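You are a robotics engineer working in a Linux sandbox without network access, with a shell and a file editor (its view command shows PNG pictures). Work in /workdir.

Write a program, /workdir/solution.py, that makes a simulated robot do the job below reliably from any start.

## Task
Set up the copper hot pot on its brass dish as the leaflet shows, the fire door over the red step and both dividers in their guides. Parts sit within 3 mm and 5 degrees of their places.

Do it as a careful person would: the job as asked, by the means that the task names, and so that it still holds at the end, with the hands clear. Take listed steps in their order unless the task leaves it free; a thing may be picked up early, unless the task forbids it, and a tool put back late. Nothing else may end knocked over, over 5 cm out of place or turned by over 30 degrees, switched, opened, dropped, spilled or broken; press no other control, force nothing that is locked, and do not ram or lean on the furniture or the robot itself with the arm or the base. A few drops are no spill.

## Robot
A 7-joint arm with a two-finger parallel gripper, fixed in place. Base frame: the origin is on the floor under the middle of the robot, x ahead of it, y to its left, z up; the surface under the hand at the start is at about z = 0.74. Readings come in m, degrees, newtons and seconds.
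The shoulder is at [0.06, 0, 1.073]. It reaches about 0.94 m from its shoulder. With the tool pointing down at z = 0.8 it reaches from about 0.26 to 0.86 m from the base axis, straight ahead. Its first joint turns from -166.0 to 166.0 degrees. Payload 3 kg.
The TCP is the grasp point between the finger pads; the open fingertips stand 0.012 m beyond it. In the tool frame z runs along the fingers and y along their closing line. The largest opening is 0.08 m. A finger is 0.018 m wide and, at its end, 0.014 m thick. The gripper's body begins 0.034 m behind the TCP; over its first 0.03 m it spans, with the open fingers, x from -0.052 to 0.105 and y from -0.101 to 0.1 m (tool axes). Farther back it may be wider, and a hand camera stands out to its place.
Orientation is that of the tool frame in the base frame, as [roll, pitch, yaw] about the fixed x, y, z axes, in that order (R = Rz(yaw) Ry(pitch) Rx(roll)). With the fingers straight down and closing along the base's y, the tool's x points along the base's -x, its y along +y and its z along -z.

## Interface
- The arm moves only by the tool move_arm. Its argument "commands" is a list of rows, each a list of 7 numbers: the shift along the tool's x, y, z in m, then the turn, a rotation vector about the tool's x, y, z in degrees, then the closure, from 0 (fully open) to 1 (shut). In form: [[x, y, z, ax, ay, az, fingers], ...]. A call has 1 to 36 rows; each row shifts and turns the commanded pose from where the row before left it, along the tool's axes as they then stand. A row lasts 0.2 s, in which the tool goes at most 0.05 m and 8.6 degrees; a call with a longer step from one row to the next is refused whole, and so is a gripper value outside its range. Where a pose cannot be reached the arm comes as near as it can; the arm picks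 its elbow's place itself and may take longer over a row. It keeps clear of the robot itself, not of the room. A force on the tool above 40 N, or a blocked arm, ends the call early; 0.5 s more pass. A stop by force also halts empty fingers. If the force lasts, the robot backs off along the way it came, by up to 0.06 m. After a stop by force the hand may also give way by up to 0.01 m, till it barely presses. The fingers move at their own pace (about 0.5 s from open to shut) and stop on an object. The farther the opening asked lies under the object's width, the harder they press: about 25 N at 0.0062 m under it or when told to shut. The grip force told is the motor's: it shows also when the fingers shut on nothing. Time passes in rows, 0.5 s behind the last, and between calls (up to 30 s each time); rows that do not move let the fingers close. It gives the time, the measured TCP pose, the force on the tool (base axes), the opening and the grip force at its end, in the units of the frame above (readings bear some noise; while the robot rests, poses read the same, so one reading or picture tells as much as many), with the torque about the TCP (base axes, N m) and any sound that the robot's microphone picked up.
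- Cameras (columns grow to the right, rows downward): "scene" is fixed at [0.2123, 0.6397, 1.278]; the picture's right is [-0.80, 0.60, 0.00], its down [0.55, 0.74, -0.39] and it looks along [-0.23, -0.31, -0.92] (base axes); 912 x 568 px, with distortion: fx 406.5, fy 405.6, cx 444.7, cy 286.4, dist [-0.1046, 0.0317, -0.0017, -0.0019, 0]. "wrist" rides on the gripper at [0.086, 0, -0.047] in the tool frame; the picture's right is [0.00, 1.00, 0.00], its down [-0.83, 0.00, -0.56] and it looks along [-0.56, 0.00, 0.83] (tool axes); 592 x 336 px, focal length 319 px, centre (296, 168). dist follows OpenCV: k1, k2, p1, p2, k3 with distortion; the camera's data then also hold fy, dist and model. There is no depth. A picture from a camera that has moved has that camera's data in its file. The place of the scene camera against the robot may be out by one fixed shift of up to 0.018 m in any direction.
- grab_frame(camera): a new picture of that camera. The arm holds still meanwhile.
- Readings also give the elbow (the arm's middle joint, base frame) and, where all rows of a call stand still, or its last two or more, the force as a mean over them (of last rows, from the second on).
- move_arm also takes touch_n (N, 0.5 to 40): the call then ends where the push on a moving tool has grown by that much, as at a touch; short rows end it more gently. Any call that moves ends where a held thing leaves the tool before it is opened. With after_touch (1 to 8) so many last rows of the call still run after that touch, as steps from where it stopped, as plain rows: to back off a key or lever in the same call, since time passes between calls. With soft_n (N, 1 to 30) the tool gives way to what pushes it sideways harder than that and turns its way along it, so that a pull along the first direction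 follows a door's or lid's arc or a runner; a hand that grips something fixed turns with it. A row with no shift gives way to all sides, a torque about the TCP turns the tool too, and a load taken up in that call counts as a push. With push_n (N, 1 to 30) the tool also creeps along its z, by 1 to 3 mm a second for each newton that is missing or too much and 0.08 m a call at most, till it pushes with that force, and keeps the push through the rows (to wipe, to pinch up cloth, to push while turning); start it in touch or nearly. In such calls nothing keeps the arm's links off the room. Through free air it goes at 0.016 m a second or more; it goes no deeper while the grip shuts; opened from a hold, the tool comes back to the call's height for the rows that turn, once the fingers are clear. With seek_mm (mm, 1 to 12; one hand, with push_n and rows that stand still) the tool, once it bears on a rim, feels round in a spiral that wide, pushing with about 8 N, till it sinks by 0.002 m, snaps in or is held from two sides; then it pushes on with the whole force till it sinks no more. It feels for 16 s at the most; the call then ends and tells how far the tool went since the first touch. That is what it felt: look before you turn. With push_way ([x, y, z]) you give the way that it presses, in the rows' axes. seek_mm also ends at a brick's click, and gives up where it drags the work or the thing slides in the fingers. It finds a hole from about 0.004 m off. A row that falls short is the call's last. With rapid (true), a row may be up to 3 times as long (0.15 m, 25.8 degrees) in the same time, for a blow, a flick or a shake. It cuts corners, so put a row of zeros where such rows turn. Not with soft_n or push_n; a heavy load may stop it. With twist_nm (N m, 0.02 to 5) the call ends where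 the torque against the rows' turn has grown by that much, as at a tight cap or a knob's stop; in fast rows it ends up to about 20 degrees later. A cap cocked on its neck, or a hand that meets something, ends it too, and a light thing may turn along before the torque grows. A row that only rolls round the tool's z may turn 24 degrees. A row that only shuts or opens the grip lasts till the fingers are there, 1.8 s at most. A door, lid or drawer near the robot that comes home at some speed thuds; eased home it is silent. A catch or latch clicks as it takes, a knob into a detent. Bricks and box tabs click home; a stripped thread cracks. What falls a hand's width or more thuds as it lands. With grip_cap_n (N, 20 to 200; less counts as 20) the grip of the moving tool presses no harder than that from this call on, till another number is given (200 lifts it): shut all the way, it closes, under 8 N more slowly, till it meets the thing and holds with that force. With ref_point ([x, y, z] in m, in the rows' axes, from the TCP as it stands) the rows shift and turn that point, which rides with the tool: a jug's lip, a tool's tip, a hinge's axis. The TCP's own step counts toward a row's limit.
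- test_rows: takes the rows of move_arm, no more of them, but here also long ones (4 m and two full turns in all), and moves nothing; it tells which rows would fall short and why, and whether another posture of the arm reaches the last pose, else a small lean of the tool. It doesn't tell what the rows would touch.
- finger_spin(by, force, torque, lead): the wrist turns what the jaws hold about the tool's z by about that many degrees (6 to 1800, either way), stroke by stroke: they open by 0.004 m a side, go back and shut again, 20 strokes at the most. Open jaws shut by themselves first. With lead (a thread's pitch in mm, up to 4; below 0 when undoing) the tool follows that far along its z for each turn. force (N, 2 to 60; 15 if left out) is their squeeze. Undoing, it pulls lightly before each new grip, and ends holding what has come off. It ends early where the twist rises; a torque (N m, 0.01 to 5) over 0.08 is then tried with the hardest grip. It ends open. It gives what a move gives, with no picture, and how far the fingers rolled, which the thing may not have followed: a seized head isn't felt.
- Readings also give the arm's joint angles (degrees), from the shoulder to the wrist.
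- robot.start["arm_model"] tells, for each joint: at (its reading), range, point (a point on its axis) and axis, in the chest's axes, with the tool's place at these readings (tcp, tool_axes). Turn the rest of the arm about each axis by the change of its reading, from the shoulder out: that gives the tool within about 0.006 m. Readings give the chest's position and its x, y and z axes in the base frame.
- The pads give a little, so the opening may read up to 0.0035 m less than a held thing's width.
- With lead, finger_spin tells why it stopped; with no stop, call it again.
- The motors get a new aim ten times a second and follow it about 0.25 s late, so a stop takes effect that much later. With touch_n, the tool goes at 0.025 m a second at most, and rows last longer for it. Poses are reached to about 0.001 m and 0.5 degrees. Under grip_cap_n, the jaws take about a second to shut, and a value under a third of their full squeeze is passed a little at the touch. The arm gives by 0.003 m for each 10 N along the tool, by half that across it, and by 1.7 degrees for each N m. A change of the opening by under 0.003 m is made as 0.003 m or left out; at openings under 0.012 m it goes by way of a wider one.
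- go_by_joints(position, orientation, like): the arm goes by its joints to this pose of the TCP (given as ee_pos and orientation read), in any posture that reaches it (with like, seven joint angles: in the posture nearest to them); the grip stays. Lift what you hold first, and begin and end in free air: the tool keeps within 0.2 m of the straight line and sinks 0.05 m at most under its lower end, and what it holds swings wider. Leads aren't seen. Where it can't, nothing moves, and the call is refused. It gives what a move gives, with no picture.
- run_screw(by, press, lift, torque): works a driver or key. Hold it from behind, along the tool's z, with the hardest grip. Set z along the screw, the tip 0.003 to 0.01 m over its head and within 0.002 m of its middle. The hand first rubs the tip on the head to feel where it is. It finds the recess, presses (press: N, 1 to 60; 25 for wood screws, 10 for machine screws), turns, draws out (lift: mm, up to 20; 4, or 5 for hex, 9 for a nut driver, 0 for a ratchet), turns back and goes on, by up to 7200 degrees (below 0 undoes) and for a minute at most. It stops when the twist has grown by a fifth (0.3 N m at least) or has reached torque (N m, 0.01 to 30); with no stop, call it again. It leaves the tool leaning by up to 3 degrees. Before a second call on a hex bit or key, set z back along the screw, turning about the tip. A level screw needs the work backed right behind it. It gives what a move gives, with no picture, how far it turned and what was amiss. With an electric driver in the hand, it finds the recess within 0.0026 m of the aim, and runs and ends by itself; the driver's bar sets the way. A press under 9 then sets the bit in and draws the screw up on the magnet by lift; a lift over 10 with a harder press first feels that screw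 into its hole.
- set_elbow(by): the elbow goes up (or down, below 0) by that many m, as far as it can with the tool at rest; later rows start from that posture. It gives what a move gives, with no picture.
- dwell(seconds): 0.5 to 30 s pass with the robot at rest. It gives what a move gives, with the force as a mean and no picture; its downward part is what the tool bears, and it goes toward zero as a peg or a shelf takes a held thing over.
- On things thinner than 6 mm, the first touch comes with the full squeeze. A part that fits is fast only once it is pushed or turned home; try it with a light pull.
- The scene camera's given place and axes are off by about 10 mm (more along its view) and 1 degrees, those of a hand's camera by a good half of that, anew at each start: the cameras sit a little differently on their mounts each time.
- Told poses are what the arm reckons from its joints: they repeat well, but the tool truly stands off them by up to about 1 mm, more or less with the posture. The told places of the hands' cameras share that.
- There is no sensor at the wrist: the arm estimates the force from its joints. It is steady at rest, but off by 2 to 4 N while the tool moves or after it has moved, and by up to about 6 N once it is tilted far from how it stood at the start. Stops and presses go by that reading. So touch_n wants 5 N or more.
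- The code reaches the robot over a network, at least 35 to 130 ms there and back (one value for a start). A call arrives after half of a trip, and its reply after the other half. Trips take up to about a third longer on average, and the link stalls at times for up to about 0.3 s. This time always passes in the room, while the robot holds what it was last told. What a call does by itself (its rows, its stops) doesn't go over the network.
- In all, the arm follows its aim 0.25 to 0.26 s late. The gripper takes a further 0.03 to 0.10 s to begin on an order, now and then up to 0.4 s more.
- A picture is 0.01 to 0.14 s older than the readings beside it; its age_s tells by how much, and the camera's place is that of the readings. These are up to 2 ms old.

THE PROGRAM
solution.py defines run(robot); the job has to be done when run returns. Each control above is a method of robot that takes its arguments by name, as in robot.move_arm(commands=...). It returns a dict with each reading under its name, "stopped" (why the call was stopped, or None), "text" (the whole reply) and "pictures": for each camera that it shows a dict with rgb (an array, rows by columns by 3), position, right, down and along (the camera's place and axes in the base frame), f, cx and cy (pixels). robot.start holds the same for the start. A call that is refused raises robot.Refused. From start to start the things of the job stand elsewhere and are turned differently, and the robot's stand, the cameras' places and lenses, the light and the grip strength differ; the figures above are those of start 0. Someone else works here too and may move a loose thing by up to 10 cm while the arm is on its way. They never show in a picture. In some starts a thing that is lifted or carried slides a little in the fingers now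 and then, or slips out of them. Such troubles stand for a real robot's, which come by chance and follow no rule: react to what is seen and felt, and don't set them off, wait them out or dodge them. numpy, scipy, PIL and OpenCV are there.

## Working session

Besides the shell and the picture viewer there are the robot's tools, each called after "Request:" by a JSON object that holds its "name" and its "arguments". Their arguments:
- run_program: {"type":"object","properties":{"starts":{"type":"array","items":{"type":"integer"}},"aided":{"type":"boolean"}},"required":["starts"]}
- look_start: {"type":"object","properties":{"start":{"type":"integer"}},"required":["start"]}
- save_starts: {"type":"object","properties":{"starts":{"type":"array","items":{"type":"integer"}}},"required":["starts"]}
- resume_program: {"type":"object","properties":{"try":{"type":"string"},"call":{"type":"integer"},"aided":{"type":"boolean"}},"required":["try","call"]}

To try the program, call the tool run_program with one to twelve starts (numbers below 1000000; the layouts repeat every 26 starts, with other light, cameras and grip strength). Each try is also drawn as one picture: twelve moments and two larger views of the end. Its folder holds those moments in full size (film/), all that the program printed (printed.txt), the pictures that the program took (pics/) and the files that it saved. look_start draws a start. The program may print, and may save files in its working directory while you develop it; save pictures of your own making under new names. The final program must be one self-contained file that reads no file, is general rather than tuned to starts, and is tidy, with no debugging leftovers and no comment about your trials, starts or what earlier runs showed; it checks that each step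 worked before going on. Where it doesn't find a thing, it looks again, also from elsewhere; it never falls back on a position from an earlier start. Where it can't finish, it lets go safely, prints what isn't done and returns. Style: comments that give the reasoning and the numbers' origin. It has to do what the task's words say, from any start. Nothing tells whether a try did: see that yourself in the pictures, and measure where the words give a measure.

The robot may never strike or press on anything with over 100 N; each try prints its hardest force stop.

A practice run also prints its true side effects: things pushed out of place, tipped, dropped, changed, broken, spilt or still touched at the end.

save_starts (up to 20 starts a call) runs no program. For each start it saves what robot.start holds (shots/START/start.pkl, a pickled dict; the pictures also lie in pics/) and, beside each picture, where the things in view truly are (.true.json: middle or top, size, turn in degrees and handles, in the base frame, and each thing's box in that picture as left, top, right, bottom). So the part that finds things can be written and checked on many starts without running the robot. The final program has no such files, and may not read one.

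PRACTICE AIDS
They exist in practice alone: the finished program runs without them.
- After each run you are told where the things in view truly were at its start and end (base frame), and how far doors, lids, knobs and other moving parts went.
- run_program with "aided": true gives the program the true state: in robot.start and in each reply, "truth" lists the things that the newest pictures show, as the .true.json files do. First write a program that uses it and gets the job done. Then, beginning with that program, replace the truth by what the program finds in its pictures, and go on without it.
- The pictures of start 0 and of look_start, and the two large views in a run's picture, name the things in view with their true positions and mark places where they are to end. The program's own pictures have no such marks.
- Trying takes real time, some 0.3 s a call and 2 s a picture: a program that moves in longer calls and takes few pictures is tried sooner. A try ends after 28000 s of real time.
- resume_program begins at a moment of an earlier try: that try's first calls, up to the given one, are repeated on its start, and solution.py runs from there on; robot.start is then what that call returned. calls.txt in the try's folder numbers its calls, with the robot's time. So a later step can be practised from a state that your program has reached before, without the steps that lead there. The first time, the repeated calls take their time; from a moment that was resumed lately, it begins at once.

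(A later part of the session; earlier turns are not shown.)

```bash
cd /workdir && cat src/0_doc.py src/a_geometry.py src/b_shapes.py
```

```text
"""Set up the copper hot pot on its brass dish, in the order of the leaflet.

Each part is known by its shape. The hand camera, calibrated on the dish, finds it by laying
that shape's edges over pictures from two sides. The hand then takes it with a grip that has
room at both ends of the way, lowers it by touch into its seat and lets go. Two more pictures
tell whether it sits right; if it does not, or has been moved or dropped, it is found and taken
again. Lengths are in m and angles in degrees, unless a comment says otherwise.
"""

import collections
import contextlib
import functools
import itertools

import cv2
import numpy as np
from scipy.spatial.transform import Rotation

MM = 0.001
UP = np.array([0.0, 0.0, 1.0])


# ---------------------------------------------------------------- geometry

def turn(axis, degrees):
    """The rotation matrix for a turn about a unit axis."""
    return Rotation.from_rotvec(np.asarray(axis, float) * np.radians(degrees)).as_matrix()


def unit(v):
    return v / (np.linalg.norm(v, axis=-1, keepdims=True) + 1e-12)


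def level(degrees):
    """The level unit vector that points toward this heading."""
    return np.array([np.cos(np.radians(degrees)), np.sin(np.radians(degrees)), 0.0])


def heading_of(v):
    return float(np.degrees(np.arctan2(v[1], v[0])))


def wrap(degrees, period=360.0):
    return (degrees + period / 2) % period - period / 2


def angle_between(a, b):
    return float(np.degrees(np.arccos(np.clip(np.dot(unit(a), unit(b)), -1, 1))))


def swing(a, b):
    """The shortest rotation that takes direction a to direction b."""
    axis = np.cross(a, b)
    if np.linalg.norm(axis) < 1e-9:
        axis = np.cross(a, [0.6, 0.8, 0.0])
    return turn(unit(axis), angle_between(a, b))


def lattice(*ranges):
    """All points with their x, y, z taken from the three lists."""
    return np.array(list(itertools.product(*ranges)), float)


class Pose:
    """A frame: its origin p and its axes, the columns of R."""

    def __init__(self, p=(0, 0, 0), R=np.eye(3)):
        self.p, self.R = np.array(p, float), np.array(R, float)

    def __call__(self, points):
        return np.asarray(points) @ self.R.T + self.p

    def __mul__(self, other):
        return Pose(self(other.p), self.R @ other.R)

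    def local(self, points):
        return (points - self.p) @ self.R

    def inverse(self):
        return Pose(-self.p @ self.R, self.R.T)

    def shifted(self, by):
        return Pose(self.p + by, self.R)

    def turned(self, R, pivot):
        return Pose(pivot + R @ (self.p - pivot), R @ self.R)

    @property
    def axis(self):
        return self.R[:, 2]

    @property
    def tilt(self):
        return angle_between(self.axis, UP)

    @property
    def yaw(self):
        return heading_of(swing(self.axis, UP) @ self.R[:, 0])


def upright(p, yaw):
    return Pose(p, turn(UP, yaw))


# ---------------------------------------------------------------- the parts
# Each part has its origin in the middle of its foot and z up. The figures are
# mm, measured on the parts. An edge is an array of rows [point, direction].

SPACING = 3.0   # mm between the sample points of an edge


def line(*corners):
    """The edge that runs straight from corner to corner."""
    rows = []
    for a, b in zip(np.array(corners[:-1], float), np.array(corners[1:], float)):
        n = max(1, round(np.linalg.norm(b - a) / SPACING))
        rows += [[(a + (b - a) * (i + 0.5) / n) * MM, unit(b - a)] for i in range(n)]
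    return np.array(rows)


def polar(r, degrees, z):
    return r * level(degrees) + z * UP


def arc(r, z, start=0.0, end=360.0):
    """An edge round the axis. Big circles need no more than 90 points."""
    n = max(2, round(min(np.radians(r) / SPACING, 0.25) * (end - start)))
    angles = start + (np.arange(n) + 0.5) * (end - start) / n
    return np.array([[polar(r, a, z) * MM, level(a + 90)] for a in angles])


def both_sides(edge):
    """An edge together with its twin half a turn round the axis."""
    return np.concatenate([edge, edge * [-1, -1, 1]])


def rings(*circles):
    return np.concatenate([arc(r, z) for r, z in circles])


class Shape:
    """What a part looks like and the room that it takes.

    edges: where the picture changes sharply. skin: for each colour, places that show it.
    keys, key_skin: those of them that tell how the part is turned.
    period: the turn after which it looks the same, 0 for a round part.
    fittings: blocks that stand out from it, as (size, middle of the foot).
    feigned: the share of its edges that other things of its colour can feign.
    """

    def __init__(self, name, hull, edges=None, skin=None, keys=None, key_skin=None, period=0,
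                 fittings=(), feigned=0.36):
        self.name, self.hull, self.period, self.feigned = name, hull, period, feigned
        self.edges, self.skin = edges, skin or {}
        self.fittings = [(Box(name, size), Pose(np.array(at) * MM)) for size, at in fittings]
        self.keys, self.key_skin = keys, key_skin or {}
        self.radius = np.hypot(hull[:, 0], hull[:, 1]).max()
        self.height = hull[:, 2].max()
        self.middle = UP * self.height / 2
        self.span = np.hypot(self.radius, self.height / 2)   # of a ball that holds it
        # It falls back on its foot from any tilt at which its middle is still over that foot.
        self.rights = np.degrees(np.arctan2(hull[hull[:, 2] < MM, 0].max(), self.height / 2))

    def distance(self, points):
        """How far points (own frame) are from the part; below 0 inside it."""
        raise NotImplementedError

    def overturned(self, pose):
        """The pose with the same middle and the other end up."""
        return pose * Pose(self.height * UP, turn([1, 0, 0], 180))

    def limbs(self, eye):
        """The edges where a curved wall turns out of the sight of this eye."""
        return np.empty((0, 2, 3))

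    def hides(self, points, eye):
        """Which of the points (own frame) the part hides from the eye."""
        toward = unit(eye - points)
        nearest = ((self.middle - points) * toward).sum(axis=1)
        along = np.maximum(nearest - self.span, 1.5 * MM)[:, None] + np.arange(0, 2 * min(self.span, 0.11), 1.5 * MM)
        return self.distance(points[:, None] + toward[:, None] * along[..., None]).min(axis=1) < -0.6 * MM


class Turned(Shape):
    """A part that is its section, a counter-clockwise polygon of (r, z), spun round z."""

    CELL, BORDER = 0.25, 40.0   # mm: grain and margin of the table of distances

    def __init__(self, name, section, **looks):
        self.section = np.array(section, float)
        hull = [arc(r, z)[::3, 0] for r, z in section if r > 0]
        super().__init__(name, np.concatenate(hull), **looks)
        cells = (self.section + [0, self.BORDER]) / self.CELL
        size = (cells.max(axis=0) + self.BORDER / self.CELL).astype(int)
        solid = np.zeros(size[::-1], np.uint8)
        cv2.fillPoly(solid, [np.round(cells).astype(np.int32)], 1)
        outside, inside = (cv2.distanceTransform(m, cv2.DIST_L2, 5) for m in (1 - solid, solid))
        self.table = (outside - np.maximum(inside - 1, 0)) * self.CELL * MM

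    def distance(self, points):
        cell = self.CELL * MM
        i = np.hypot(points[..., 0], points[..., 1]) / cell + 0.5
        j = (points[..., 2] + self.BORDER * MM) / cell + 0.5
        rows, columns = self.table.shape
        return self.table[np.clip(j.astype(int), 0, rows - 1),
                          np.minimum(i.astype(int), columns - 1)]

    def limbs(self, eye):
        out, height, toward = np.hypot(eye[0], eye[1]) / MM, eye[2] / MM, heading_of(eye)
        found = [super().limbs(eye)]
        for (r0, z0), (r1, z1) in zip(self.section, self.section[1:]):
            if z1 - z0 > 3.5:   # an outer wall that is long enough to be seen
                cosine = (r0 + (r1 - r0) / (z1 - z0) * (height - z0)) / max(out, 1e-6)
                if abs(cosine) < 1:
                    for a in toward + np.degrees(np.arccos(cosine)) * np.array([-1, 1]):
                        found.append(line(polar(r0, a, z0), polar(r1, a, z1)))
        return np.concatenate(found)


class Box(Shape):
    """A part that is a plain block of this size."""

    def __init__(self, name, size, **looks):
        self.half = np.array(size) * MM / 2
        hull = lattice(*[np.linspace(-h, h, min(int(h / 0.004), 5) + 2) for h in self.half])
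        super().__init__(name, hull + UP * self.half[2], **looks)

    def distance(self, points):
        beyond = np.abs(points - self.middle) - self.half
        return np.linalg.norm(np.maximum(beyond, 0), axis=-1) + np.minimum(beyond.max(axis=-1), 0)


# The board's front edge, toward -y, is the robot's side. Two racks on it hold the dividers.
BOARD = Box(
    'bamboo board', (740, 340, 12),
    edges=line((-370, -170, 12), (370, -170, 12), (370, 170, 12), (-370, 170, 12), (-370, -170, 12))[::3],
    fittings=[((13, 37, 13), (x, -115, 12)) for x in (230, 310)])
RACKS = [place for _, place in BOARD.fittings]
DISH_ON_BOARD = Pose([0, 0.045, BOARD.height])   # a first guess, till the board itself is found

DISH = Turned(
    'brass dish',
    [(0, 0), (73, 0), (85, 12), (85, 14), (82, 14), (72, 4), (50, 4), (50, 10), (49, 12),
     (47, 12), (47, 4), (28, 4), (28, 8), (26, 8), (25, 4), (0, 4)],
    edges=rings((85, 14), (82, 14), (72, 4), (47, 12), (26, 8)),
    skin={'brass': rings((78, 10), (37, 4), (12, 4))},
    keys=np.concatenate([
        line((-13, -50, 17), (13, -50, 17)), line((-13, -66, 17), (13, -66, 17)),
        line((-17, -50, 13), (-17, -66, 13)), line((17, -50, 13), (17, -66, 13))]),
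    key_skin={'red': np.concatenate([line((-15, y, 16), (15, y, 16)) for y in (-53, -58, -63)])},
    period=360, fittings=[((34, 16, 13), (0, -58, 4))])

HOLDER = Turned(
    'fuel holder',
    [(0, 0), (24, 0), (24, 21), (23, 22), (21, 22), (20.5, 20), (20.5, 3), (0, 3)],
    edges=rings((24, 1), (23.8, 21.2), (21, 22), (20.5, 3.4)),
    skin={'steel': rings((22, 22), (14, 3), (14, 0))})

BLOCK = Turned(
    'fuel block',
    [(0, 0), (17, 0), (18.5, 1.5), (18.5, 26.5), (17, 28), (0, 28)],
    edges=rings((18.5, 1.6), (18.5, 26.4)),
    skin={'pink': rings((13, 0), (18.5, 7), (18.5, 21), (13, 28))})

BURNER = Turned(
    'burner ring',
    [(25, 0), (28, 0), (28, 23), (25, 26), (11.5, 26), (11.5, 22), (22, 22), (22, 8), (25, 8)],
    edges=rings((28, 0), (28, 23), (25, 26), (11.5, 26), (25, 0)),
    skin={'black': rings((28, 6), (28, 18), (21, 26), (18, 22))})

# The fire door, 46 degrees wide and 41 high, faces -y. The pot's keys go into two
# notches on the x axis, 16 degrees wide and 8 deep.
DOOR = [(-113, 0), (-113, 30), (-110, 36), (-102, 40.5), (-90, 41), (-78, 40.5), (-70, 36),
        (-67, 30), (-67, 0)]
STAND = Turned(
    'fire stand',
    [(51.7, 0), (55.3, 0), (55.3, 62), (51.7, 62)],
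    edges=rings((51.7, 62), (55.3, 62), (55.3, 0), (51.7, 0)),
    skin={'copper': rings((55.3, 55), (51.7, 50), (55.3, 14), (51.7, 14))},
    keys=np.concatenate(
        [line(*[polar(r, a, z) for a, z in DOOR]) for r in (51.7, 55.3)]
        + [both_sides(line(*[polar(r, a, z) for a, z in ((-8, 62), (-8, 54), (8, 54), (8, 62))]))
           for r in (51.7, 55.3)]
        + [both_sides(line(polar(51.7, a, 62), polar(55.3, a, 62))) for a in (-8, 8)]),
    key_skin={'not copper': np.concatenate(
        [arc(r, z, -108, -72) for r in (51.7, 55.3) for z in (8, 20, 32)])},
    period=360)

# The handles lie on the x axis, the guides for the dividers on the y axis.
POT = Turned(
    'copper pot',
    [(47, 0), (50, 0), (50, 8), (72, 8), (83, 20), (88, 61), (97, 61), (97, 64), (86, 64),
     (81, 22), (71, 12), (28, 12), (25, 50), (21, 80), (20.5, 102), (18.3, 102), (18.3, 80),
     (25, 8), (47, 8)],
    edges=rings((97, 64), (86, 64), (20.5, 102), (18.3, 102)),
    skin={'steel': rings((91, 64), (50, 12)), 'copper': rings((21, 90), (24, 60))},
    keys=both_sides(np.concatenate(
        [line((x, -11, 52), (x, 11, 52)) for x in (110, 115)]
        + [line((x, y0, 50), (x, y1, 50)) for x in (-4, 4) for y0, y1 in ((27, 35), (73, 83))])),
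    key_skin={'brass': both_sides(line((98, -18, 52), (107, -18, 52), (112.5, -12, 52),
                                       (112.5, 12, 52), (107, 18, 52), (98, 18, 52)))},
    period=180,
    fittings=[((10, 10, 38), (0, y, 12)) for y in (-78, -31, 31, 78)]
    + [((28, 44, 8), (x, 0, 48)) for x in (-102, 102)])

DIVIDER = Box(
    'broth divider', (3, 50, 44),
    edges=np.concatenate([line((x, -25, 0), (x, -25, 44), (x, 25, 44), (x, 25, 0), (x, -25, 0))
                          for x in (-1.5, 1.5)]),
    skin={'steel': line((0, -25, 44), (0, 25, 44))},
    period=180, feigned=0.46)

LID = Turned(
    'ring lid',
    [(81, 0), (84, 0), (84, 6), (92, 6), (92, 7.5), (26, 27), (26, 36), (22, 36), (22, 24),
     (81, 6)],
    edges=rings((92, 7.5), (62.5, 16.5), (57, 18), (26, 36), (22, 36)),
    skin={'copper': rings((78, 11.7), (42, 22.3))})

FLUE = Turned(
    'flue pipe',
    [(13, 0), (15, 0), (16.5, 2), (16.5, 10), (21.3, 10), (21.3, 14), (19.7, 17), (18.3, 59),
     (20, 60), (20, 63), (16, 63), (16, 20), (13, 10)],
    edges=rings((20, 63), (16, 63), (21.3, 10), (15.5, 0.5), (13, 0)),
    skin={'copper': rings((18.6, 52), (19, 38), (19.5, 24))},
    feigned=0.42)

CAP = Turned(
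    'damper cap',
    [(0, 0), (13, 0), (14.5, 2), (14.5, 7), (21, 7), (21, 8.5), (6, 14), (8, 16), (8, 26),
     (5.5, 29), (0, 29)],
    edges=rings((21, 8), (13.5, 0.5), (7.5, 15), (7.7, 26.5), (5.5, 29)),
    skin={'brass': rings((17, 10), (12, 11.9), (18, 7), (9, 0)), 'dark': rings((8, 21), (3, 29))},
    feigned=0.45)
```

```bash
cd /workdir && cat src/c_vision.py src/d_arm.py
```

```text
# ---------------------------------------------------------------- pictures

# The hand camera in the tool frame, from the robot's data sheet.
CAMERA = Pose([0.086, 0, -0.047], np.column_stack(
    [[0, 1, 0], unit(np.array([-0.827, 0, -0.563])), unit(np.array([-0.563, 0, 0.827]))]))
DIRECTIONS = 8   # into so many the directions of edges are sorted
CHANCE = 0.3     # what an edge scores, out of 1, where the picture tells nothing


def step(x, low, high):
    """Runs from 0 at low to 1 at high."""
    return np.clip((x - low) / (high - low), 0, 1)


def slopes(image):
    return [cv2.Sobel(image, cv2.CV_32F, *d, scale=0.125) for d in ((1, 0), (0, 1))]


class Optics:
    """What all pictures of the hand camera share: its slip on the mount, and the light."""

    def __init__(self):
        self.slip = Pose()
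        self.wood = None   # the board's redness, yellowness and brightness in this light


class View:
    """One picture of the hand camera."""

    def __init__(self, picture, opening, optics):
        axes = np.column_stack([picture[k] for k in ('right', 'down', 'along')])
        self.told = Pose(picture['position'], Rotation.from_matrix(axes).as_matrix())
        self.tool = self.told * CAMERA.inverse()
        self.optics, self.opening = optics, opening
        self.f, self.centre = picture['f'], np.array([picture['cx'], picture['cy']]) - 0.5
        self.rgb = np.asarray(picture['rgb'], np.float32)
        self.open = self.beside_fingers()
        self.maps = {}
        self.load = []       # (shape, pose) of what the hand holds
        self.blockers = []   # the same of all that may stand in the way

    @property
    def camera(self):
        return self.told * self.optics.slip

    def lab(self):
        """The picture in Lab, scaled as if the board's green were 120 of 255 in any light,
        but not so far that the grain rises over 1 unit a pixel."""
        lab = cv2.GaussianBlur(cv2.cvtColor(self.rgb / 255, cv2.COLOR_RGB2Lab), (0, 0), 0.6)
        grain = np.sqrt(np.median(sum((g * g).sum(axis=2) for g in slopes(lab))))
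        return lab * np.float32(min(120 / np.exp(self.optics.wood[2]), 1 / max(grain, 0.1)))

    def project(self, points):
        q = self.camera.local(points)
        return q[..., :2] / np.maximum(q[..., 2:], 0.01) * self.f + self.centre

    def beside_fingers(self):
        """The pixels that the fingers leave free, less a margin."""
        free = np.ones(self.rgb.shape[:2], np.uint8)
        gap = self.opening / 2
        finger = np.concatenate([lattice([-0.01, 0.01], [gap - 0.001, gap + 0.016], [0.0135]),
                                 lattice([-0.012, 0.012], [gap - 0.001, gap + 0.027], [-0.02])])
        for side in (-1, 1):
            outline = self.project(self.tool(finger * [1, side, 1])).astype(np.int32)
            cv2.fillConvexPoly(free, cv2.convexHull(outline), 0)
        return cv2.erode(free, np.ones((7, 7)), borderValue=0) > 0

    def cells(self, pixels):
        """Row and column of pixels; those outside the picture land on its closed border."""
        rows, columns = self.open.shape
        return (np.clip(pixels[..., 1] + 0.5, 0, rows - 1).astype(int),
                np.clip(pixels[..., 0] + 0.5, 0, columns - 1).astype(int))

    def tints(self):
        """Redness, yellowness and brightness as logarithms, so that light only shifts them."""
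        r, g, b = np.log(cv2.blur(self.rgb, (3, 3)) + 4).transpose(2, 0, 1)
        return r - g, g - b, g

    def wood_tint(self):
        """The commonest tint among those that bamboo has under ordinary light, and how common."""
        red, yellow, bright = self.tints()
        counts, reds, yellows = np.histogram2d(red.ravel(), yellow.ravel(), (26, 40),
                                               ((0.05, 0.31), (0.19, 0.59)))
        counts = cv2.GaussianBlur(counts, (0, 0), 2)
        i, j = np.unravel_index(counts.argmax(), counts.shape)
        tint = reds[i] + 0.005, yellows[j] + 0.005
        alike = np.argsort(np.hypot(red - tint[0], (yellow - tint[1]) / 2).ravel())[:5000]
        return counts.max(), (*tint, np.median(bright.ravel()[alike]))

    def colour(self, name):
        """How well each pixel shows a colour, from -1 to 1. Tints count from the board's."""
        if name not in self.maps:
            red, yellow, bright = self.tints()
            red, yellow = red - self.optics.wood[0], yellow - self.optics.wood[1]
            wood = (np.abs(red) < 0.05) & (np.abs(yellow) < 0.1)
            # The arm's shadow darkens close pictures, so the board's brightness is taken anew.
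            bright = bright - (np.median(bright[wood]) if wood.mean() > 0.03 else self.optics.wood[2])
            grey = step(red, 0.0, -0.08) * step(yellow, -0.08, -0.2)
            copper = step(red, 0.08, 0.2) * step(yellow, -0.2, -0.08)
            for key, fit in {
                    'pink': step(red, -0.06, 0.04) * step(red, 0.65, 0.5) * step(yellow, -0.2, -0.35),
                    'red': step(red, 0.3, 0.5) * step(yellow, -0.05, -0.2),
                    'brass': step(red, 0.3, 0.18) * step(yellow - red, 0.08, 0.2) * step(red, -0.2, -0.1),
                    'black': step(bright, -0.3, -0.55) * np.maximum(grey, step(bright, -1.0, -1.4)),
                    'dark': step(bright, -0.1, -0.45),
                    'steel': grey * step(bright, -0.7, -0.3),
                    'copper': copper, 'not copper': 1 - copper}.items():
                self.maps[key] = np.where(self.open, 2 * fit - 1, 0).astype(np.float32)
        return self.maps[name]

    def edge_map(self, slack):
        """For each direction, how surely an edge runs within slack pixels, less the chance."""
        if slack not in self.maps:
            gx, gy = slopes(self.lab)
            xx, xy, yy = (gx * gx).sum(2), (gx * gy).sum(2), (gy * gy).sum(2)
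            layers = []
            for a in np.arange(DIRECTIONS) * np.pi / DIRECTIONS:
                c, s = np.float32(np.cos(a)), np.float32(np.sin(a))
                across = c * c * xx + 2 * c * s * xy + s * s * yy
                # The grain is under 1 Lab unit a pixel, faint true edges are about 3.
                sure = np.maximum(3 * across - 2 * (xx + yy), 0) / (xx + yy + 5)
                sure = cv2.dilate(sure, cv2.getStructuringElement(cv2.MORPH_ELLIPSE, (slack | 1,) * 2))
                layers.append(np.where(self.open, cv2.GaussianBlur(sure, (0, 0), 0.3 + slack / 3) - CHANCE, 0))
            self.maps[slack] = np.array(layers, np.float32)
        return self.maps[slack]

    def in_sight(self, shape, pose, edge):
        """The rows of an edge that neither the part itself nor a blocker hides."""
        eye = self.camera.p
        edge = edge[~shape.hides(edge[:, 0], pose.local(eye))]
        middle = pose(shape.middle)
        for other, place in self.blockers:
            aside = np.cross(place(other.middle) - eye, unit(middle - eye))
            if len(edge) and np.linalg.norm(aside) < other.span + shape.span:
                edge = edge[~other.hides(place.local(pose(edge[:, 0])), place.local(eye))]
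        return edge

    def trace(self, shape, pose, keyed):
        """The part's edges in sight: their points, their pixels and their normals there."""
        edge = [shape.edges, shape.limbs(pose.local(self.camera.p))]
        if keyed and shape.keys is not None:
            edge.append(shape.keys)
        edge = self.in_sight(shape, pose, np.concatenate(edge))
        pixels = self.project(pose(edge[:, 0]))
        along = unit(self.project(pose(edge[:, 0] + MM * edge[:, 1])) - pixels)
        return edge[:, 0], pixels, along[:, ::-1] * [1, -1]

    def patches(self, shape, pose, keyed):
        """For each colour, the points (base frame) of the part in sight that should show it."""
        for name, edge in [*shape.skin.items(), *(shape.key_skin.items() if keyed else ())]:
            yield name, pose(self.in_sight(shape, pose, edge)[:, 0])

    def scores(self, shape, pose, shifts, slack, keyed=False):
        """How well the picture shows the part at the pose, for each of many shifts."""
        camera = self.camera
        shifts = (shifts @ camera.R).astype(np.float32)

        def cells(points):
            q = camera.local(points).astype(np.float32)[:, None] + shifts
            return self.cells(q[..., :2] * (self.f / np.maximum(q[..., 2:], 0.01)) + self.centre.astype(np.float32))

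        points, _, normals = self.trace(shape, pose, keyed)
        layer = np.round(np.arctan2(normals[:, 1], normals[:, 0]) / np.pi * DIRECTIONS).astype(int)
        size = self.f / max(camera.local(pose(shape.middle))[2], 0.05)
        every = 2 if len(shifts) > 1 else 1
        total = self.edge_map(int(np.clip(round(slack * size), 1, 9)))[
            (layer[::every, None] % DIRECTIONS, *cells(pose(points[::every])))].sum(axis=0)
        for name, patch in self.patches(shape, pose, keyed):
            total += 0.4 * self.colour(name)[cells(patch[::every])].sum(axis=0)
        return total * every

    def nearest_edges(self, pixels, normals, reach):
        """How far along its normal each pixel is from an edge, and how clear that edge is."""
        offsets = np.arange(-reach - 1, reach + 1.01, 0.5)
        where = (pixels[:, None] + normals[:, None] * offsets[:, None]).astype(np.float32)
        run = cv2.remap(self.lab, where[..., 0], where[..., 1], cv2.INTER_CUBIC,
                        borderMode=cv2.BORDER_REPLICATE)
        slope = np.linalg.norm(run[:, 2:] - run[:, :-2], axis=2)
        before, here, after = slope[:, :-2], slope[:, 1:-1], slope[:, 2:]
        clear = np.where((here >= before) & (here > after), here ** 2 / (here ** 2 + 6), 0)
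        offsets = offsets[2:-2] + 0.25 * (before - after) / np.minimum(before - 2 * here + after, -1e-6)
        best = (clear * np.exp(-np.minimum((offsets / reach) ** 2, 9))).argmax(axis=1)
        rows = np.arange(len(pixels))
        clear = clear[rows, best] * self.open[self.cells(pixels)]
        return np.where(clear > 0, offsets[rows, best], 0), clear


# ---------------------------------------------------------------- fitting parts to pictures

FREE = (0.02, 0.02, 0.02, 20, 20, 20)   # how far a pose may be off: x, y, z in m, turns in degrees
NEAR = (0.003, 0.003, 0.003, 3, 3, 3)
LEVEL = (0.02, 0.02, 0.02, 1, 1, 1)
FLAT = (0.02, 0.02, 1e-5, 1e-3, 1e-3, 20)


def refine(shape, pose, views, doubt=FREE, axes=np.eye(3), keyed=True, reaches=(4, 3, 2, 1.5, 1.5),
           firsts=None):
    """Slide the part's edges onto those of the pictures, by Gauss-Newton steps.

    doubt holds the pose near its start, along the given axes. With firsts, the poses that
    fit each view by itself, the camera's slip on its mount is solved for as well.
    """
    unknowns = 12 if firsts else 6
    spread = np.array([*doubt, 0.01, 0.01, 0.01, 1, 1, 1])[:unknowns]
    spread = spread * np.tile([1, 1, 1, *np.radians([1, 1, 1])], 2)[:unknowns]
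    moved = np.zeros(unknowns)
    for i, reach in enumerate(reaches):
        normal, right = np.diag(spread ** -2), -moved / spread ** 2
        pivot = pose(shape.middle)
        for k, view in enumerate(views):
            if not firsts or i > 0:
                points, pixels, normals = view.trace(shape, pose, keyed)
            else:
                points, pixels, normals = view.trace(shape, firsts[k], keyed)
            if len(points) == 0:
                continue
            offsets, clear = view.nearest_edges(pixels, normals, reach)
            # Edges far off their fellows are another thing's: Cauchy weights. Neighbouring
            # points share their errors, so each counts as good to 1.5 pixels only.
            weights = clear / (1 + (offsets / (reach / 3)) ** 2) / 1.5 ** 2
            camera, world = view.camera, pose(points)
            offsets = offsets + ((pixels - view.project(world)) * normals).sum(axis=1)
            q = camera.local(world)
            depth = np.maximum(q[:, 2:], 0.01)
            pull = np.hstack([normals, -(normals * q[:, :2] / depth).sum(1, keepdims=True)]) * view.f / depth
            push = pull @ camera.R.T
            rows = np.hstack([push @ axes, np.cross(world - pivot, push) @ axes,
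                              -pull, -np.cross(q, pull)])[:, :unknowns]
            normal += rows.T @ (rows * weights[:, None])
            right += rows.T @ (offsets * weights)
        change = np.linalg.solve(normal, right)
        moved += change
        pose = pose.turned(Rotation.from_rotvec(axes @ change[3:6]).as_matrix(), pivot)
        pose = pose.shifted(axes @ change[:3])
        if firsts:
            views[0].optics.slip *= Pose(change[6:9], Rotation.from_rotvec(change[9:]).as_matrix())
    return pose


class Match:
    """A pose and how well the pictures bear it out.

    score ranks the poses of one part. edges and colour, from 0 to 1, are the shares of the
    part's edges and skin that are found. count is the number of its edge points that are in
    the pictures, and seen their share. The fewer edges a match has, the better its colours
    must agree for it to be believable.
    """

    def __init__(self, shape, pose, views, keyed=True):
        self.pose, hits, tints, total = pose, [np.empty(0)], [np.empty(0)], 1
        for view in views:
            _, pixels, normals = view.trace(shape, pose, keyed)
            if len(pixels):
                offsets, clear = view.nearest_edges(pixels, normals, 1.5)
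                hits.append((clear * np.exp(-(offsets / 1.0) ** 2))[view.open[view.cells(pixels)]])
                total += len(pixels)
            for name, patch in view.patches(shape, pose, keyed):
                cells = view.cells(view.project(patch))
                tints.append(view.colour(name)[cells][view.open[cells]])
        hits, tints = np.concatenate(hits), np.concatenate(tints)
        self.score = (hits - CHANCE).sum() + 0.4 * tints.sum()
        self.edges = hits.sum() / max(len(hits), 1)
        self.colour = 0.5 + tints.sum() / max(2 * len(tints), 1)
        self.count, self.seen = len(hits), len(hits) / total
        self.believable = (self.edges > shape.feigned and self.colour > max(0.3, 1.4 - 2 * self.edges)
                           and self.seen > 0.15)


def best_yaw(shape, pose, views, span=None):
    """Turn the part about its own axis to where its keys show best."""
    span = span or shape.period / 2
    poses = [pose * upright((0, 0, 0), a) for a in np.arange(-span, span, 2.0)]
    return max(poses, key=lambda p: sum(v.scores(shape, p, np.zeros((1, 3)), 2 * MM, True)[0] for v in views))


def best_shift(shape, pose, views, shifts, slack):
    scores = sum(view.scores(shape, pose, shifts, slack) for view in views)
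    return scores.max(), pose.shifted(shifts[scores.argmax()])


def search(shape, views, starts, shifts, slack, doubt=FREE, axes=np.eye(3), keep=4):
    """Try each start at each shift, refine the first and the best few, and give the best Match."""
    tried = [best_shift(shape, start, views, shifts, slack) for start in starts]
    tried[1:] = sorted(tried[1:], key=lambda t: -t[0])
    # A rim has two edges close together, and refining may catch the wrong one of them.
    # So a second search on a fine grid looks for a better hold nearby.
    fine = lattice(*[np.arange(-4, 5) * 0.8 * MM if d > MM else [0] for d in doubt[:3]]) @ axes.T
    poses = []
    for _, pose in tried[:keep]:
        poses.append(refine(shape, pose, views, doubt, axes, keyed=False))
        _, pose = best_shift(shape, pose, views, fine, 0.8 * MM)
        poses.append(refine(shape, pose, views, doubt, axes, keyed=False, reaches=(2, 2, 1.5, 1.5)))
    return max((Match(shape, pose, views, keyed=False) for pose in poses), key=lambda m: m.score)


def peaks(points, values, apart, count):
    """The points with the highest values that lie at least so far apart."""
    values, found = values.copy(), []
    while len(found) < count and values.max() > -np.inf:
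        found.append(points[values.argmax()])
        values[np.linalg.norm(points - found[-1], axis=1) < apart] = -np.inf
    return found


def spots(shape, views, places):
    """For each place, how much more of the part's colour is there than round about."""
    colour, size = next(iter(shape.skin)), max(shape.radius, shape.height / 2)
    inner, outer = ([r * size * level(a) for r in radii for a in range(0, 360, 30)]
                    for radii in ((0.35, 0.7), (1.9,)))
    total, count = np.zeros(len(places)), np.full(len(places), 0.5)
    for view in views:
        here, around = (view.colour(colour)[view.cells(view.project(places[:, None] + ring))].mean(axis=1)
                        for ring in (inner, outer))
        seen = view.open[view.cells(view.project(places))]
        total += (here - 0.7 * around) * seen
        count += seen
    return total / count


def cloud(span, pitch, rise=0.0):
    """Shifts on a grid within a level circle, and up and down by rise."""
    across, up = (np.arange(-(s // pitch), s // pitch + 1) * pitch for s in (span, rise))
    shifts = lattice(across, across, up)
    return shifts[np.hypot(shifts[:, 0], shifts[:, 1]) <= span + 1e-9]


def leanings(tilts):
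    """The rotations that tilt by these angles toward all sides."""
    sides = {tilt: 1 if tilt in (0, 180) else 8 if min(tilt, 180 - tilt) < 20 else 16 for tilt in tilts}
    return [turn(level(a), tilt) for tilt in tilts for a in np.arange(sides[tilt]) * 360 / sides[tilt]]


# ---------------------------------------------------------------- the arm

SHOULDER = np.array([0.06, 0.0, 1.073])
STRETCH = 0.713        # upper arm and forearm reach 0.719 m; the rest keeps the elbow bent
FOLD = 0.27            # so near to the shoulder the wrist comes with the elbow 15 degrees off its stop
BEARINGS = (-100, 190)  # the last joint allows -119 to 209 degrees; the elbow takes a share
WIDE = 0.08            # the largest opening


class Trouble(Exception):
    """A step went wrong in a way that a fresh look and another try may mend."""


class Slipped(Trouble):
    """The part is no longer between the fingers."""


def pointing_down(heading, lean=0):
    """The tool's axes with the camera facing the heading and the fingers straight down,
    or leaning from there about their closing line."""
    return np.column_stack([-level(heading), level(heading + 90), -UP]) @ turn([0, 1, 0], lean)


def finger_depth(lean):
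    """How far under the TCP leaning fingers reach: their tips stand 12 mm beyond it, and
    their corners 9 mm beside it."""
    return np.abs(level(lean)) @ [0.012, 0.009, 0]


def azimuth(p):
    return heading_of(p - SHOULDER)


def split(tool):
    """A tool's turn as its lean off the vertical (a rotation vector) and its bearing.

    The bearing is the camera's heading less the arm's, which is what the last joint sets.
    """
    lean = swing(-UP, tool.axis)
    heading = heading_of(-lean.T @ tool.R[:, 0])
    middle = np.mean(BEARINGS)
    return Rotation.from_matrix(lean).as_rotvec(), middle + wrap(heading - azimuth(tool.p) - middle)


def posture(tool):
    """With the elbow up: the wrist's centre, the forearm's direction and the side it comes from.

    By arm_model the wrist is 0.207 m behind the TCP and 0.088 m off its axis, upper arm and
    forearm span 0.327 and 0.393 m, and the forearm's axis is 12 degrees steeper than its span.
    """
    back = tool.p - 0.207 * tool.axis
    forearm = back - SHOULDER
    for _ in range(3):
        side = unit(tool.axis * (forearm @ tool.axis) - forearm)
        wrist = back + 0.088 * side
        out = np.linalg.norm(wrist - SHOULDER)
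        dip = np.degrees(np.arccos(min((0.393 ** 2 + out ** 2 - 0.327 ** 2) / (2 * 0.393 * out), 1))) + 12
        forearm = turn(level(azimuth(wrist) + 90), dip) @ unit(wrist - SHOULDER)
    return wrist, forearm, side


def overreach(tool):
    return np.linalg.norm(posture(tool)[0] - SHOULDER) - STRETCH


def reachable(tool):
    """Whether the arm gets there with the elbow up and the wrist bent its usual way."""
    wrist, forearm, side = posture(tool)
    twist = -heading_of(side @ tool.R)
    return (FOLD < np.linalg.norm(wrist - SHOULDER) < STRETCH and angle_between(forearm, tool.axis) > 12
            and side @ level(azimuth(wrist)) < -0.2 and BEARINGS[0] <= split(tool)[1] <= BEARINGS[1]
            and abs(wrap(twist + np.mean(BEARINGS))) < 155)


def drawn_in(tool):
    """The same pose, moved toward the shoulder if the arm would be overstretched."""
    excess = max(overreach(tool) - 0.003, 0)
    return tool.shifted(-excess * level(azimuth(tool.p)))


def awkwardness(tool):
    """What a pose costs: leaning, and a last joint far from the middle of its range."""
    lean, bearing = split(tool)
    return np.degrees(np.linalg.norm(lean)) / 8 + (abs(bearing - 20) / 90) ** 2


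def viewpoint(target, bearing, distance, pitch):
    """The tool's pose for looking at a point, tipped toward the robot where that is far.

    With the fingers straight down the camera looks down at a pitch of 56 degrees.
    """
    R = pointing_down(azimuth(target) + bearing, pitch - 56)
    tool = Pose(target - R @ CAMERA([0, 0, distance]), R)
    for _ in range(20):
        if overreach(tool) > -0.01:
            tool = tool.turned(turn(level(azimuth(target) + 90), -2), target)
    return tool


def between(a, b, stride):
    """Poses on the way from a to b, turning the way round that the last joint allows."""
    (lean_a, bearing_a), (lean_b, bearing_b) = split(a), split(b)
    start, end = azimuth(a.p) + bearing_a, azimuth(b.p) + bearing_b
    degrees = abs(end - start) + np.degrees(np.linalg.norm(lean_b - lean_a))
    # A row may turn 8.6 degrees; slow rows turn less.
    n = int(max(np.linalg.norm(b.p - a.p) / stride, degrees / min(7.5, 300 * stride))) + 1
    return [Pose(a.p + s * (b.p - a.p),
                 Rotation.from_rotvec(lean_a + s * (lean_b - lean_a)).as_matrix()
                 @ pointing_down(start + s * (end - start))) for s in np.arange(1, n + 1) / n]


@functools.lru_cache
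def hand_points(opening):
    """Points on the outside of fingers, gripper and wrist in the tool frame."""
    gap = opening / 2 / MM
    finger = np.concatenate([lattice([-9, 0, 9], [gap, gap + thick / 2, gap + thick], [z]) for z, thick
                             in ((12, 14), (6, 14), (0, 15), (-8, 17), (-16, 20), (-25, 24))])
    across = np.linspace(-101, 101, 21)
    return MM * np.concatenate([
        finger, finger * [1, -1, 1],
        lattice([-18, 0, 18], across, [-34]), lattice([-24, 24], across, [-48, -70, -95]),
        lattice([-30, -41, -52], [-18, 0, 18], [-45, -78]),                  # the box on its back
        [[x, y, z] for x, z in ((40, -70), (55, -70), (70, -63), (85, -54), (101, -45), (115, -70))
         for y in (-20, 0, 20)],                                             # the hand camera
        [polar(r, a, z) for r, z in ((55, -110), (55, -150), (60, -200)) for a in range(0, 360, 30)]])


def arm_points(tool, opening):
    """The same in the base frame, with a ball of 65 mm round the wrist's centre."""
    ball = 0.065 * np.array([-UP, *[level(a) for a in range(0, 360, 90)]])
    return np.concatenate([tool(hand_points(opening)), posture(tool)[0] + ball])


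class Arm:
    """Moves the tool through poses of the base frame and watches over what it holds."""

    def __init__(self, robot):
        self.robot, self.reading = robot, robot.start
        self.opening = WIDE   # the one asked
        self.held = None      # the width of what is held

    @property
    def tool(self):
        return Pose(self.reading['ee_pos'],
                    Rotation.from_euler('xyz', self.reading['orientation'], degrees=True).as_matrix())

    @property
    def width(self):
        return self.reading['grip_width']

    def rows(self, goals, stride):
        rows, at = [], self.tool
        for goal in goals:
            for pose in between(at, goal, stride):
                change = at.inverse() * pose
                spin = Rotation.from_matrix(change.R).as_rotvec(degrees=True)
                rows.append([*change.p.tolist(), *spin.tolist(), 1 - self.opening / WIDE])
                at = pose
        return rows

    def send(self, rows, **options):
        """Run rows and tell whether they were stopped."""
        for i in range(0, len(rows), 36):
            self.reading = self.robot.move_arm(commands=rows[i:i + 36], **options)
            # Empty fingers shut: the width falls by at least half.
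            if self.held and self.width < self.held / 2:
                self.held = None
                raise Slipped('it slipped out of the fingers')
            if self.reading['stopped']:
                return True
        return False

    def move(self, *goals, stride=0.04):
        """Go through free air. A still row at the end lets the arm settle."""
        rows = self.rows(goals, stride)
        if self.send(rows + [[0.0] * 6 + rows[-1][6:]]):
            raise Trouble('a move was stopped: ' + self.reading['stopped'])
        if np.linalg.norm(self.tool.p - goals[-1].p) > 0.01:
            raise Trouble('the arm fell short of its goal')

    def feel(self, goal, stride, newtons, near):
        """Go slowly till something is touched, and tell how far short of the goal that is.

        The force reading wanders by 4 N, so a stop that is not near the goal is tried again:
        a true obstacle stops the tool at the same place.
        """
        short = np.inf
        while True:
            touched = self.send(self.rows([goal], stride), touch_n=newtons)
            before, short = short, np.linalg.norm(self.tool.p - goal.p)
            if not touched or short < near or short > before - 1.5 * MM:
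                return short

    def set_fingers(self, opening):
        self.opening, self.held = opening, None
        self.send([[0.0] * 6 + [1 - opening / WIDE]])

    def back_off(self):
        """Draw the fingers 0.04 m back and up."""
        self.move(drawn_in(self.tool.shifted(0.04 * unit(UP - self.tool.axis))), stride=0.008)

    def untangle(self):
        """Bring the arm back to its usual posture if it has swung its elbow or wrist round."""
        joints = self.reading['joint angles']
        if abs(joints[2]) > 75 or abs(joints[4]) > 100:
            heading = azimuth(self.tool.p)
            self.send(self.rows([self.tool.shifted(UP * (1.0 - self.tool.p[2]))], 0.02))
            self.reading = self.robot.go_by_joints(
                position=(SHOULDER + 0.5 * level(heading)).tolist(), orientation=[180, 0, wrap(heading + 180)],
                like=[heading, -5, 0, 125, 0, 60, 0])
```

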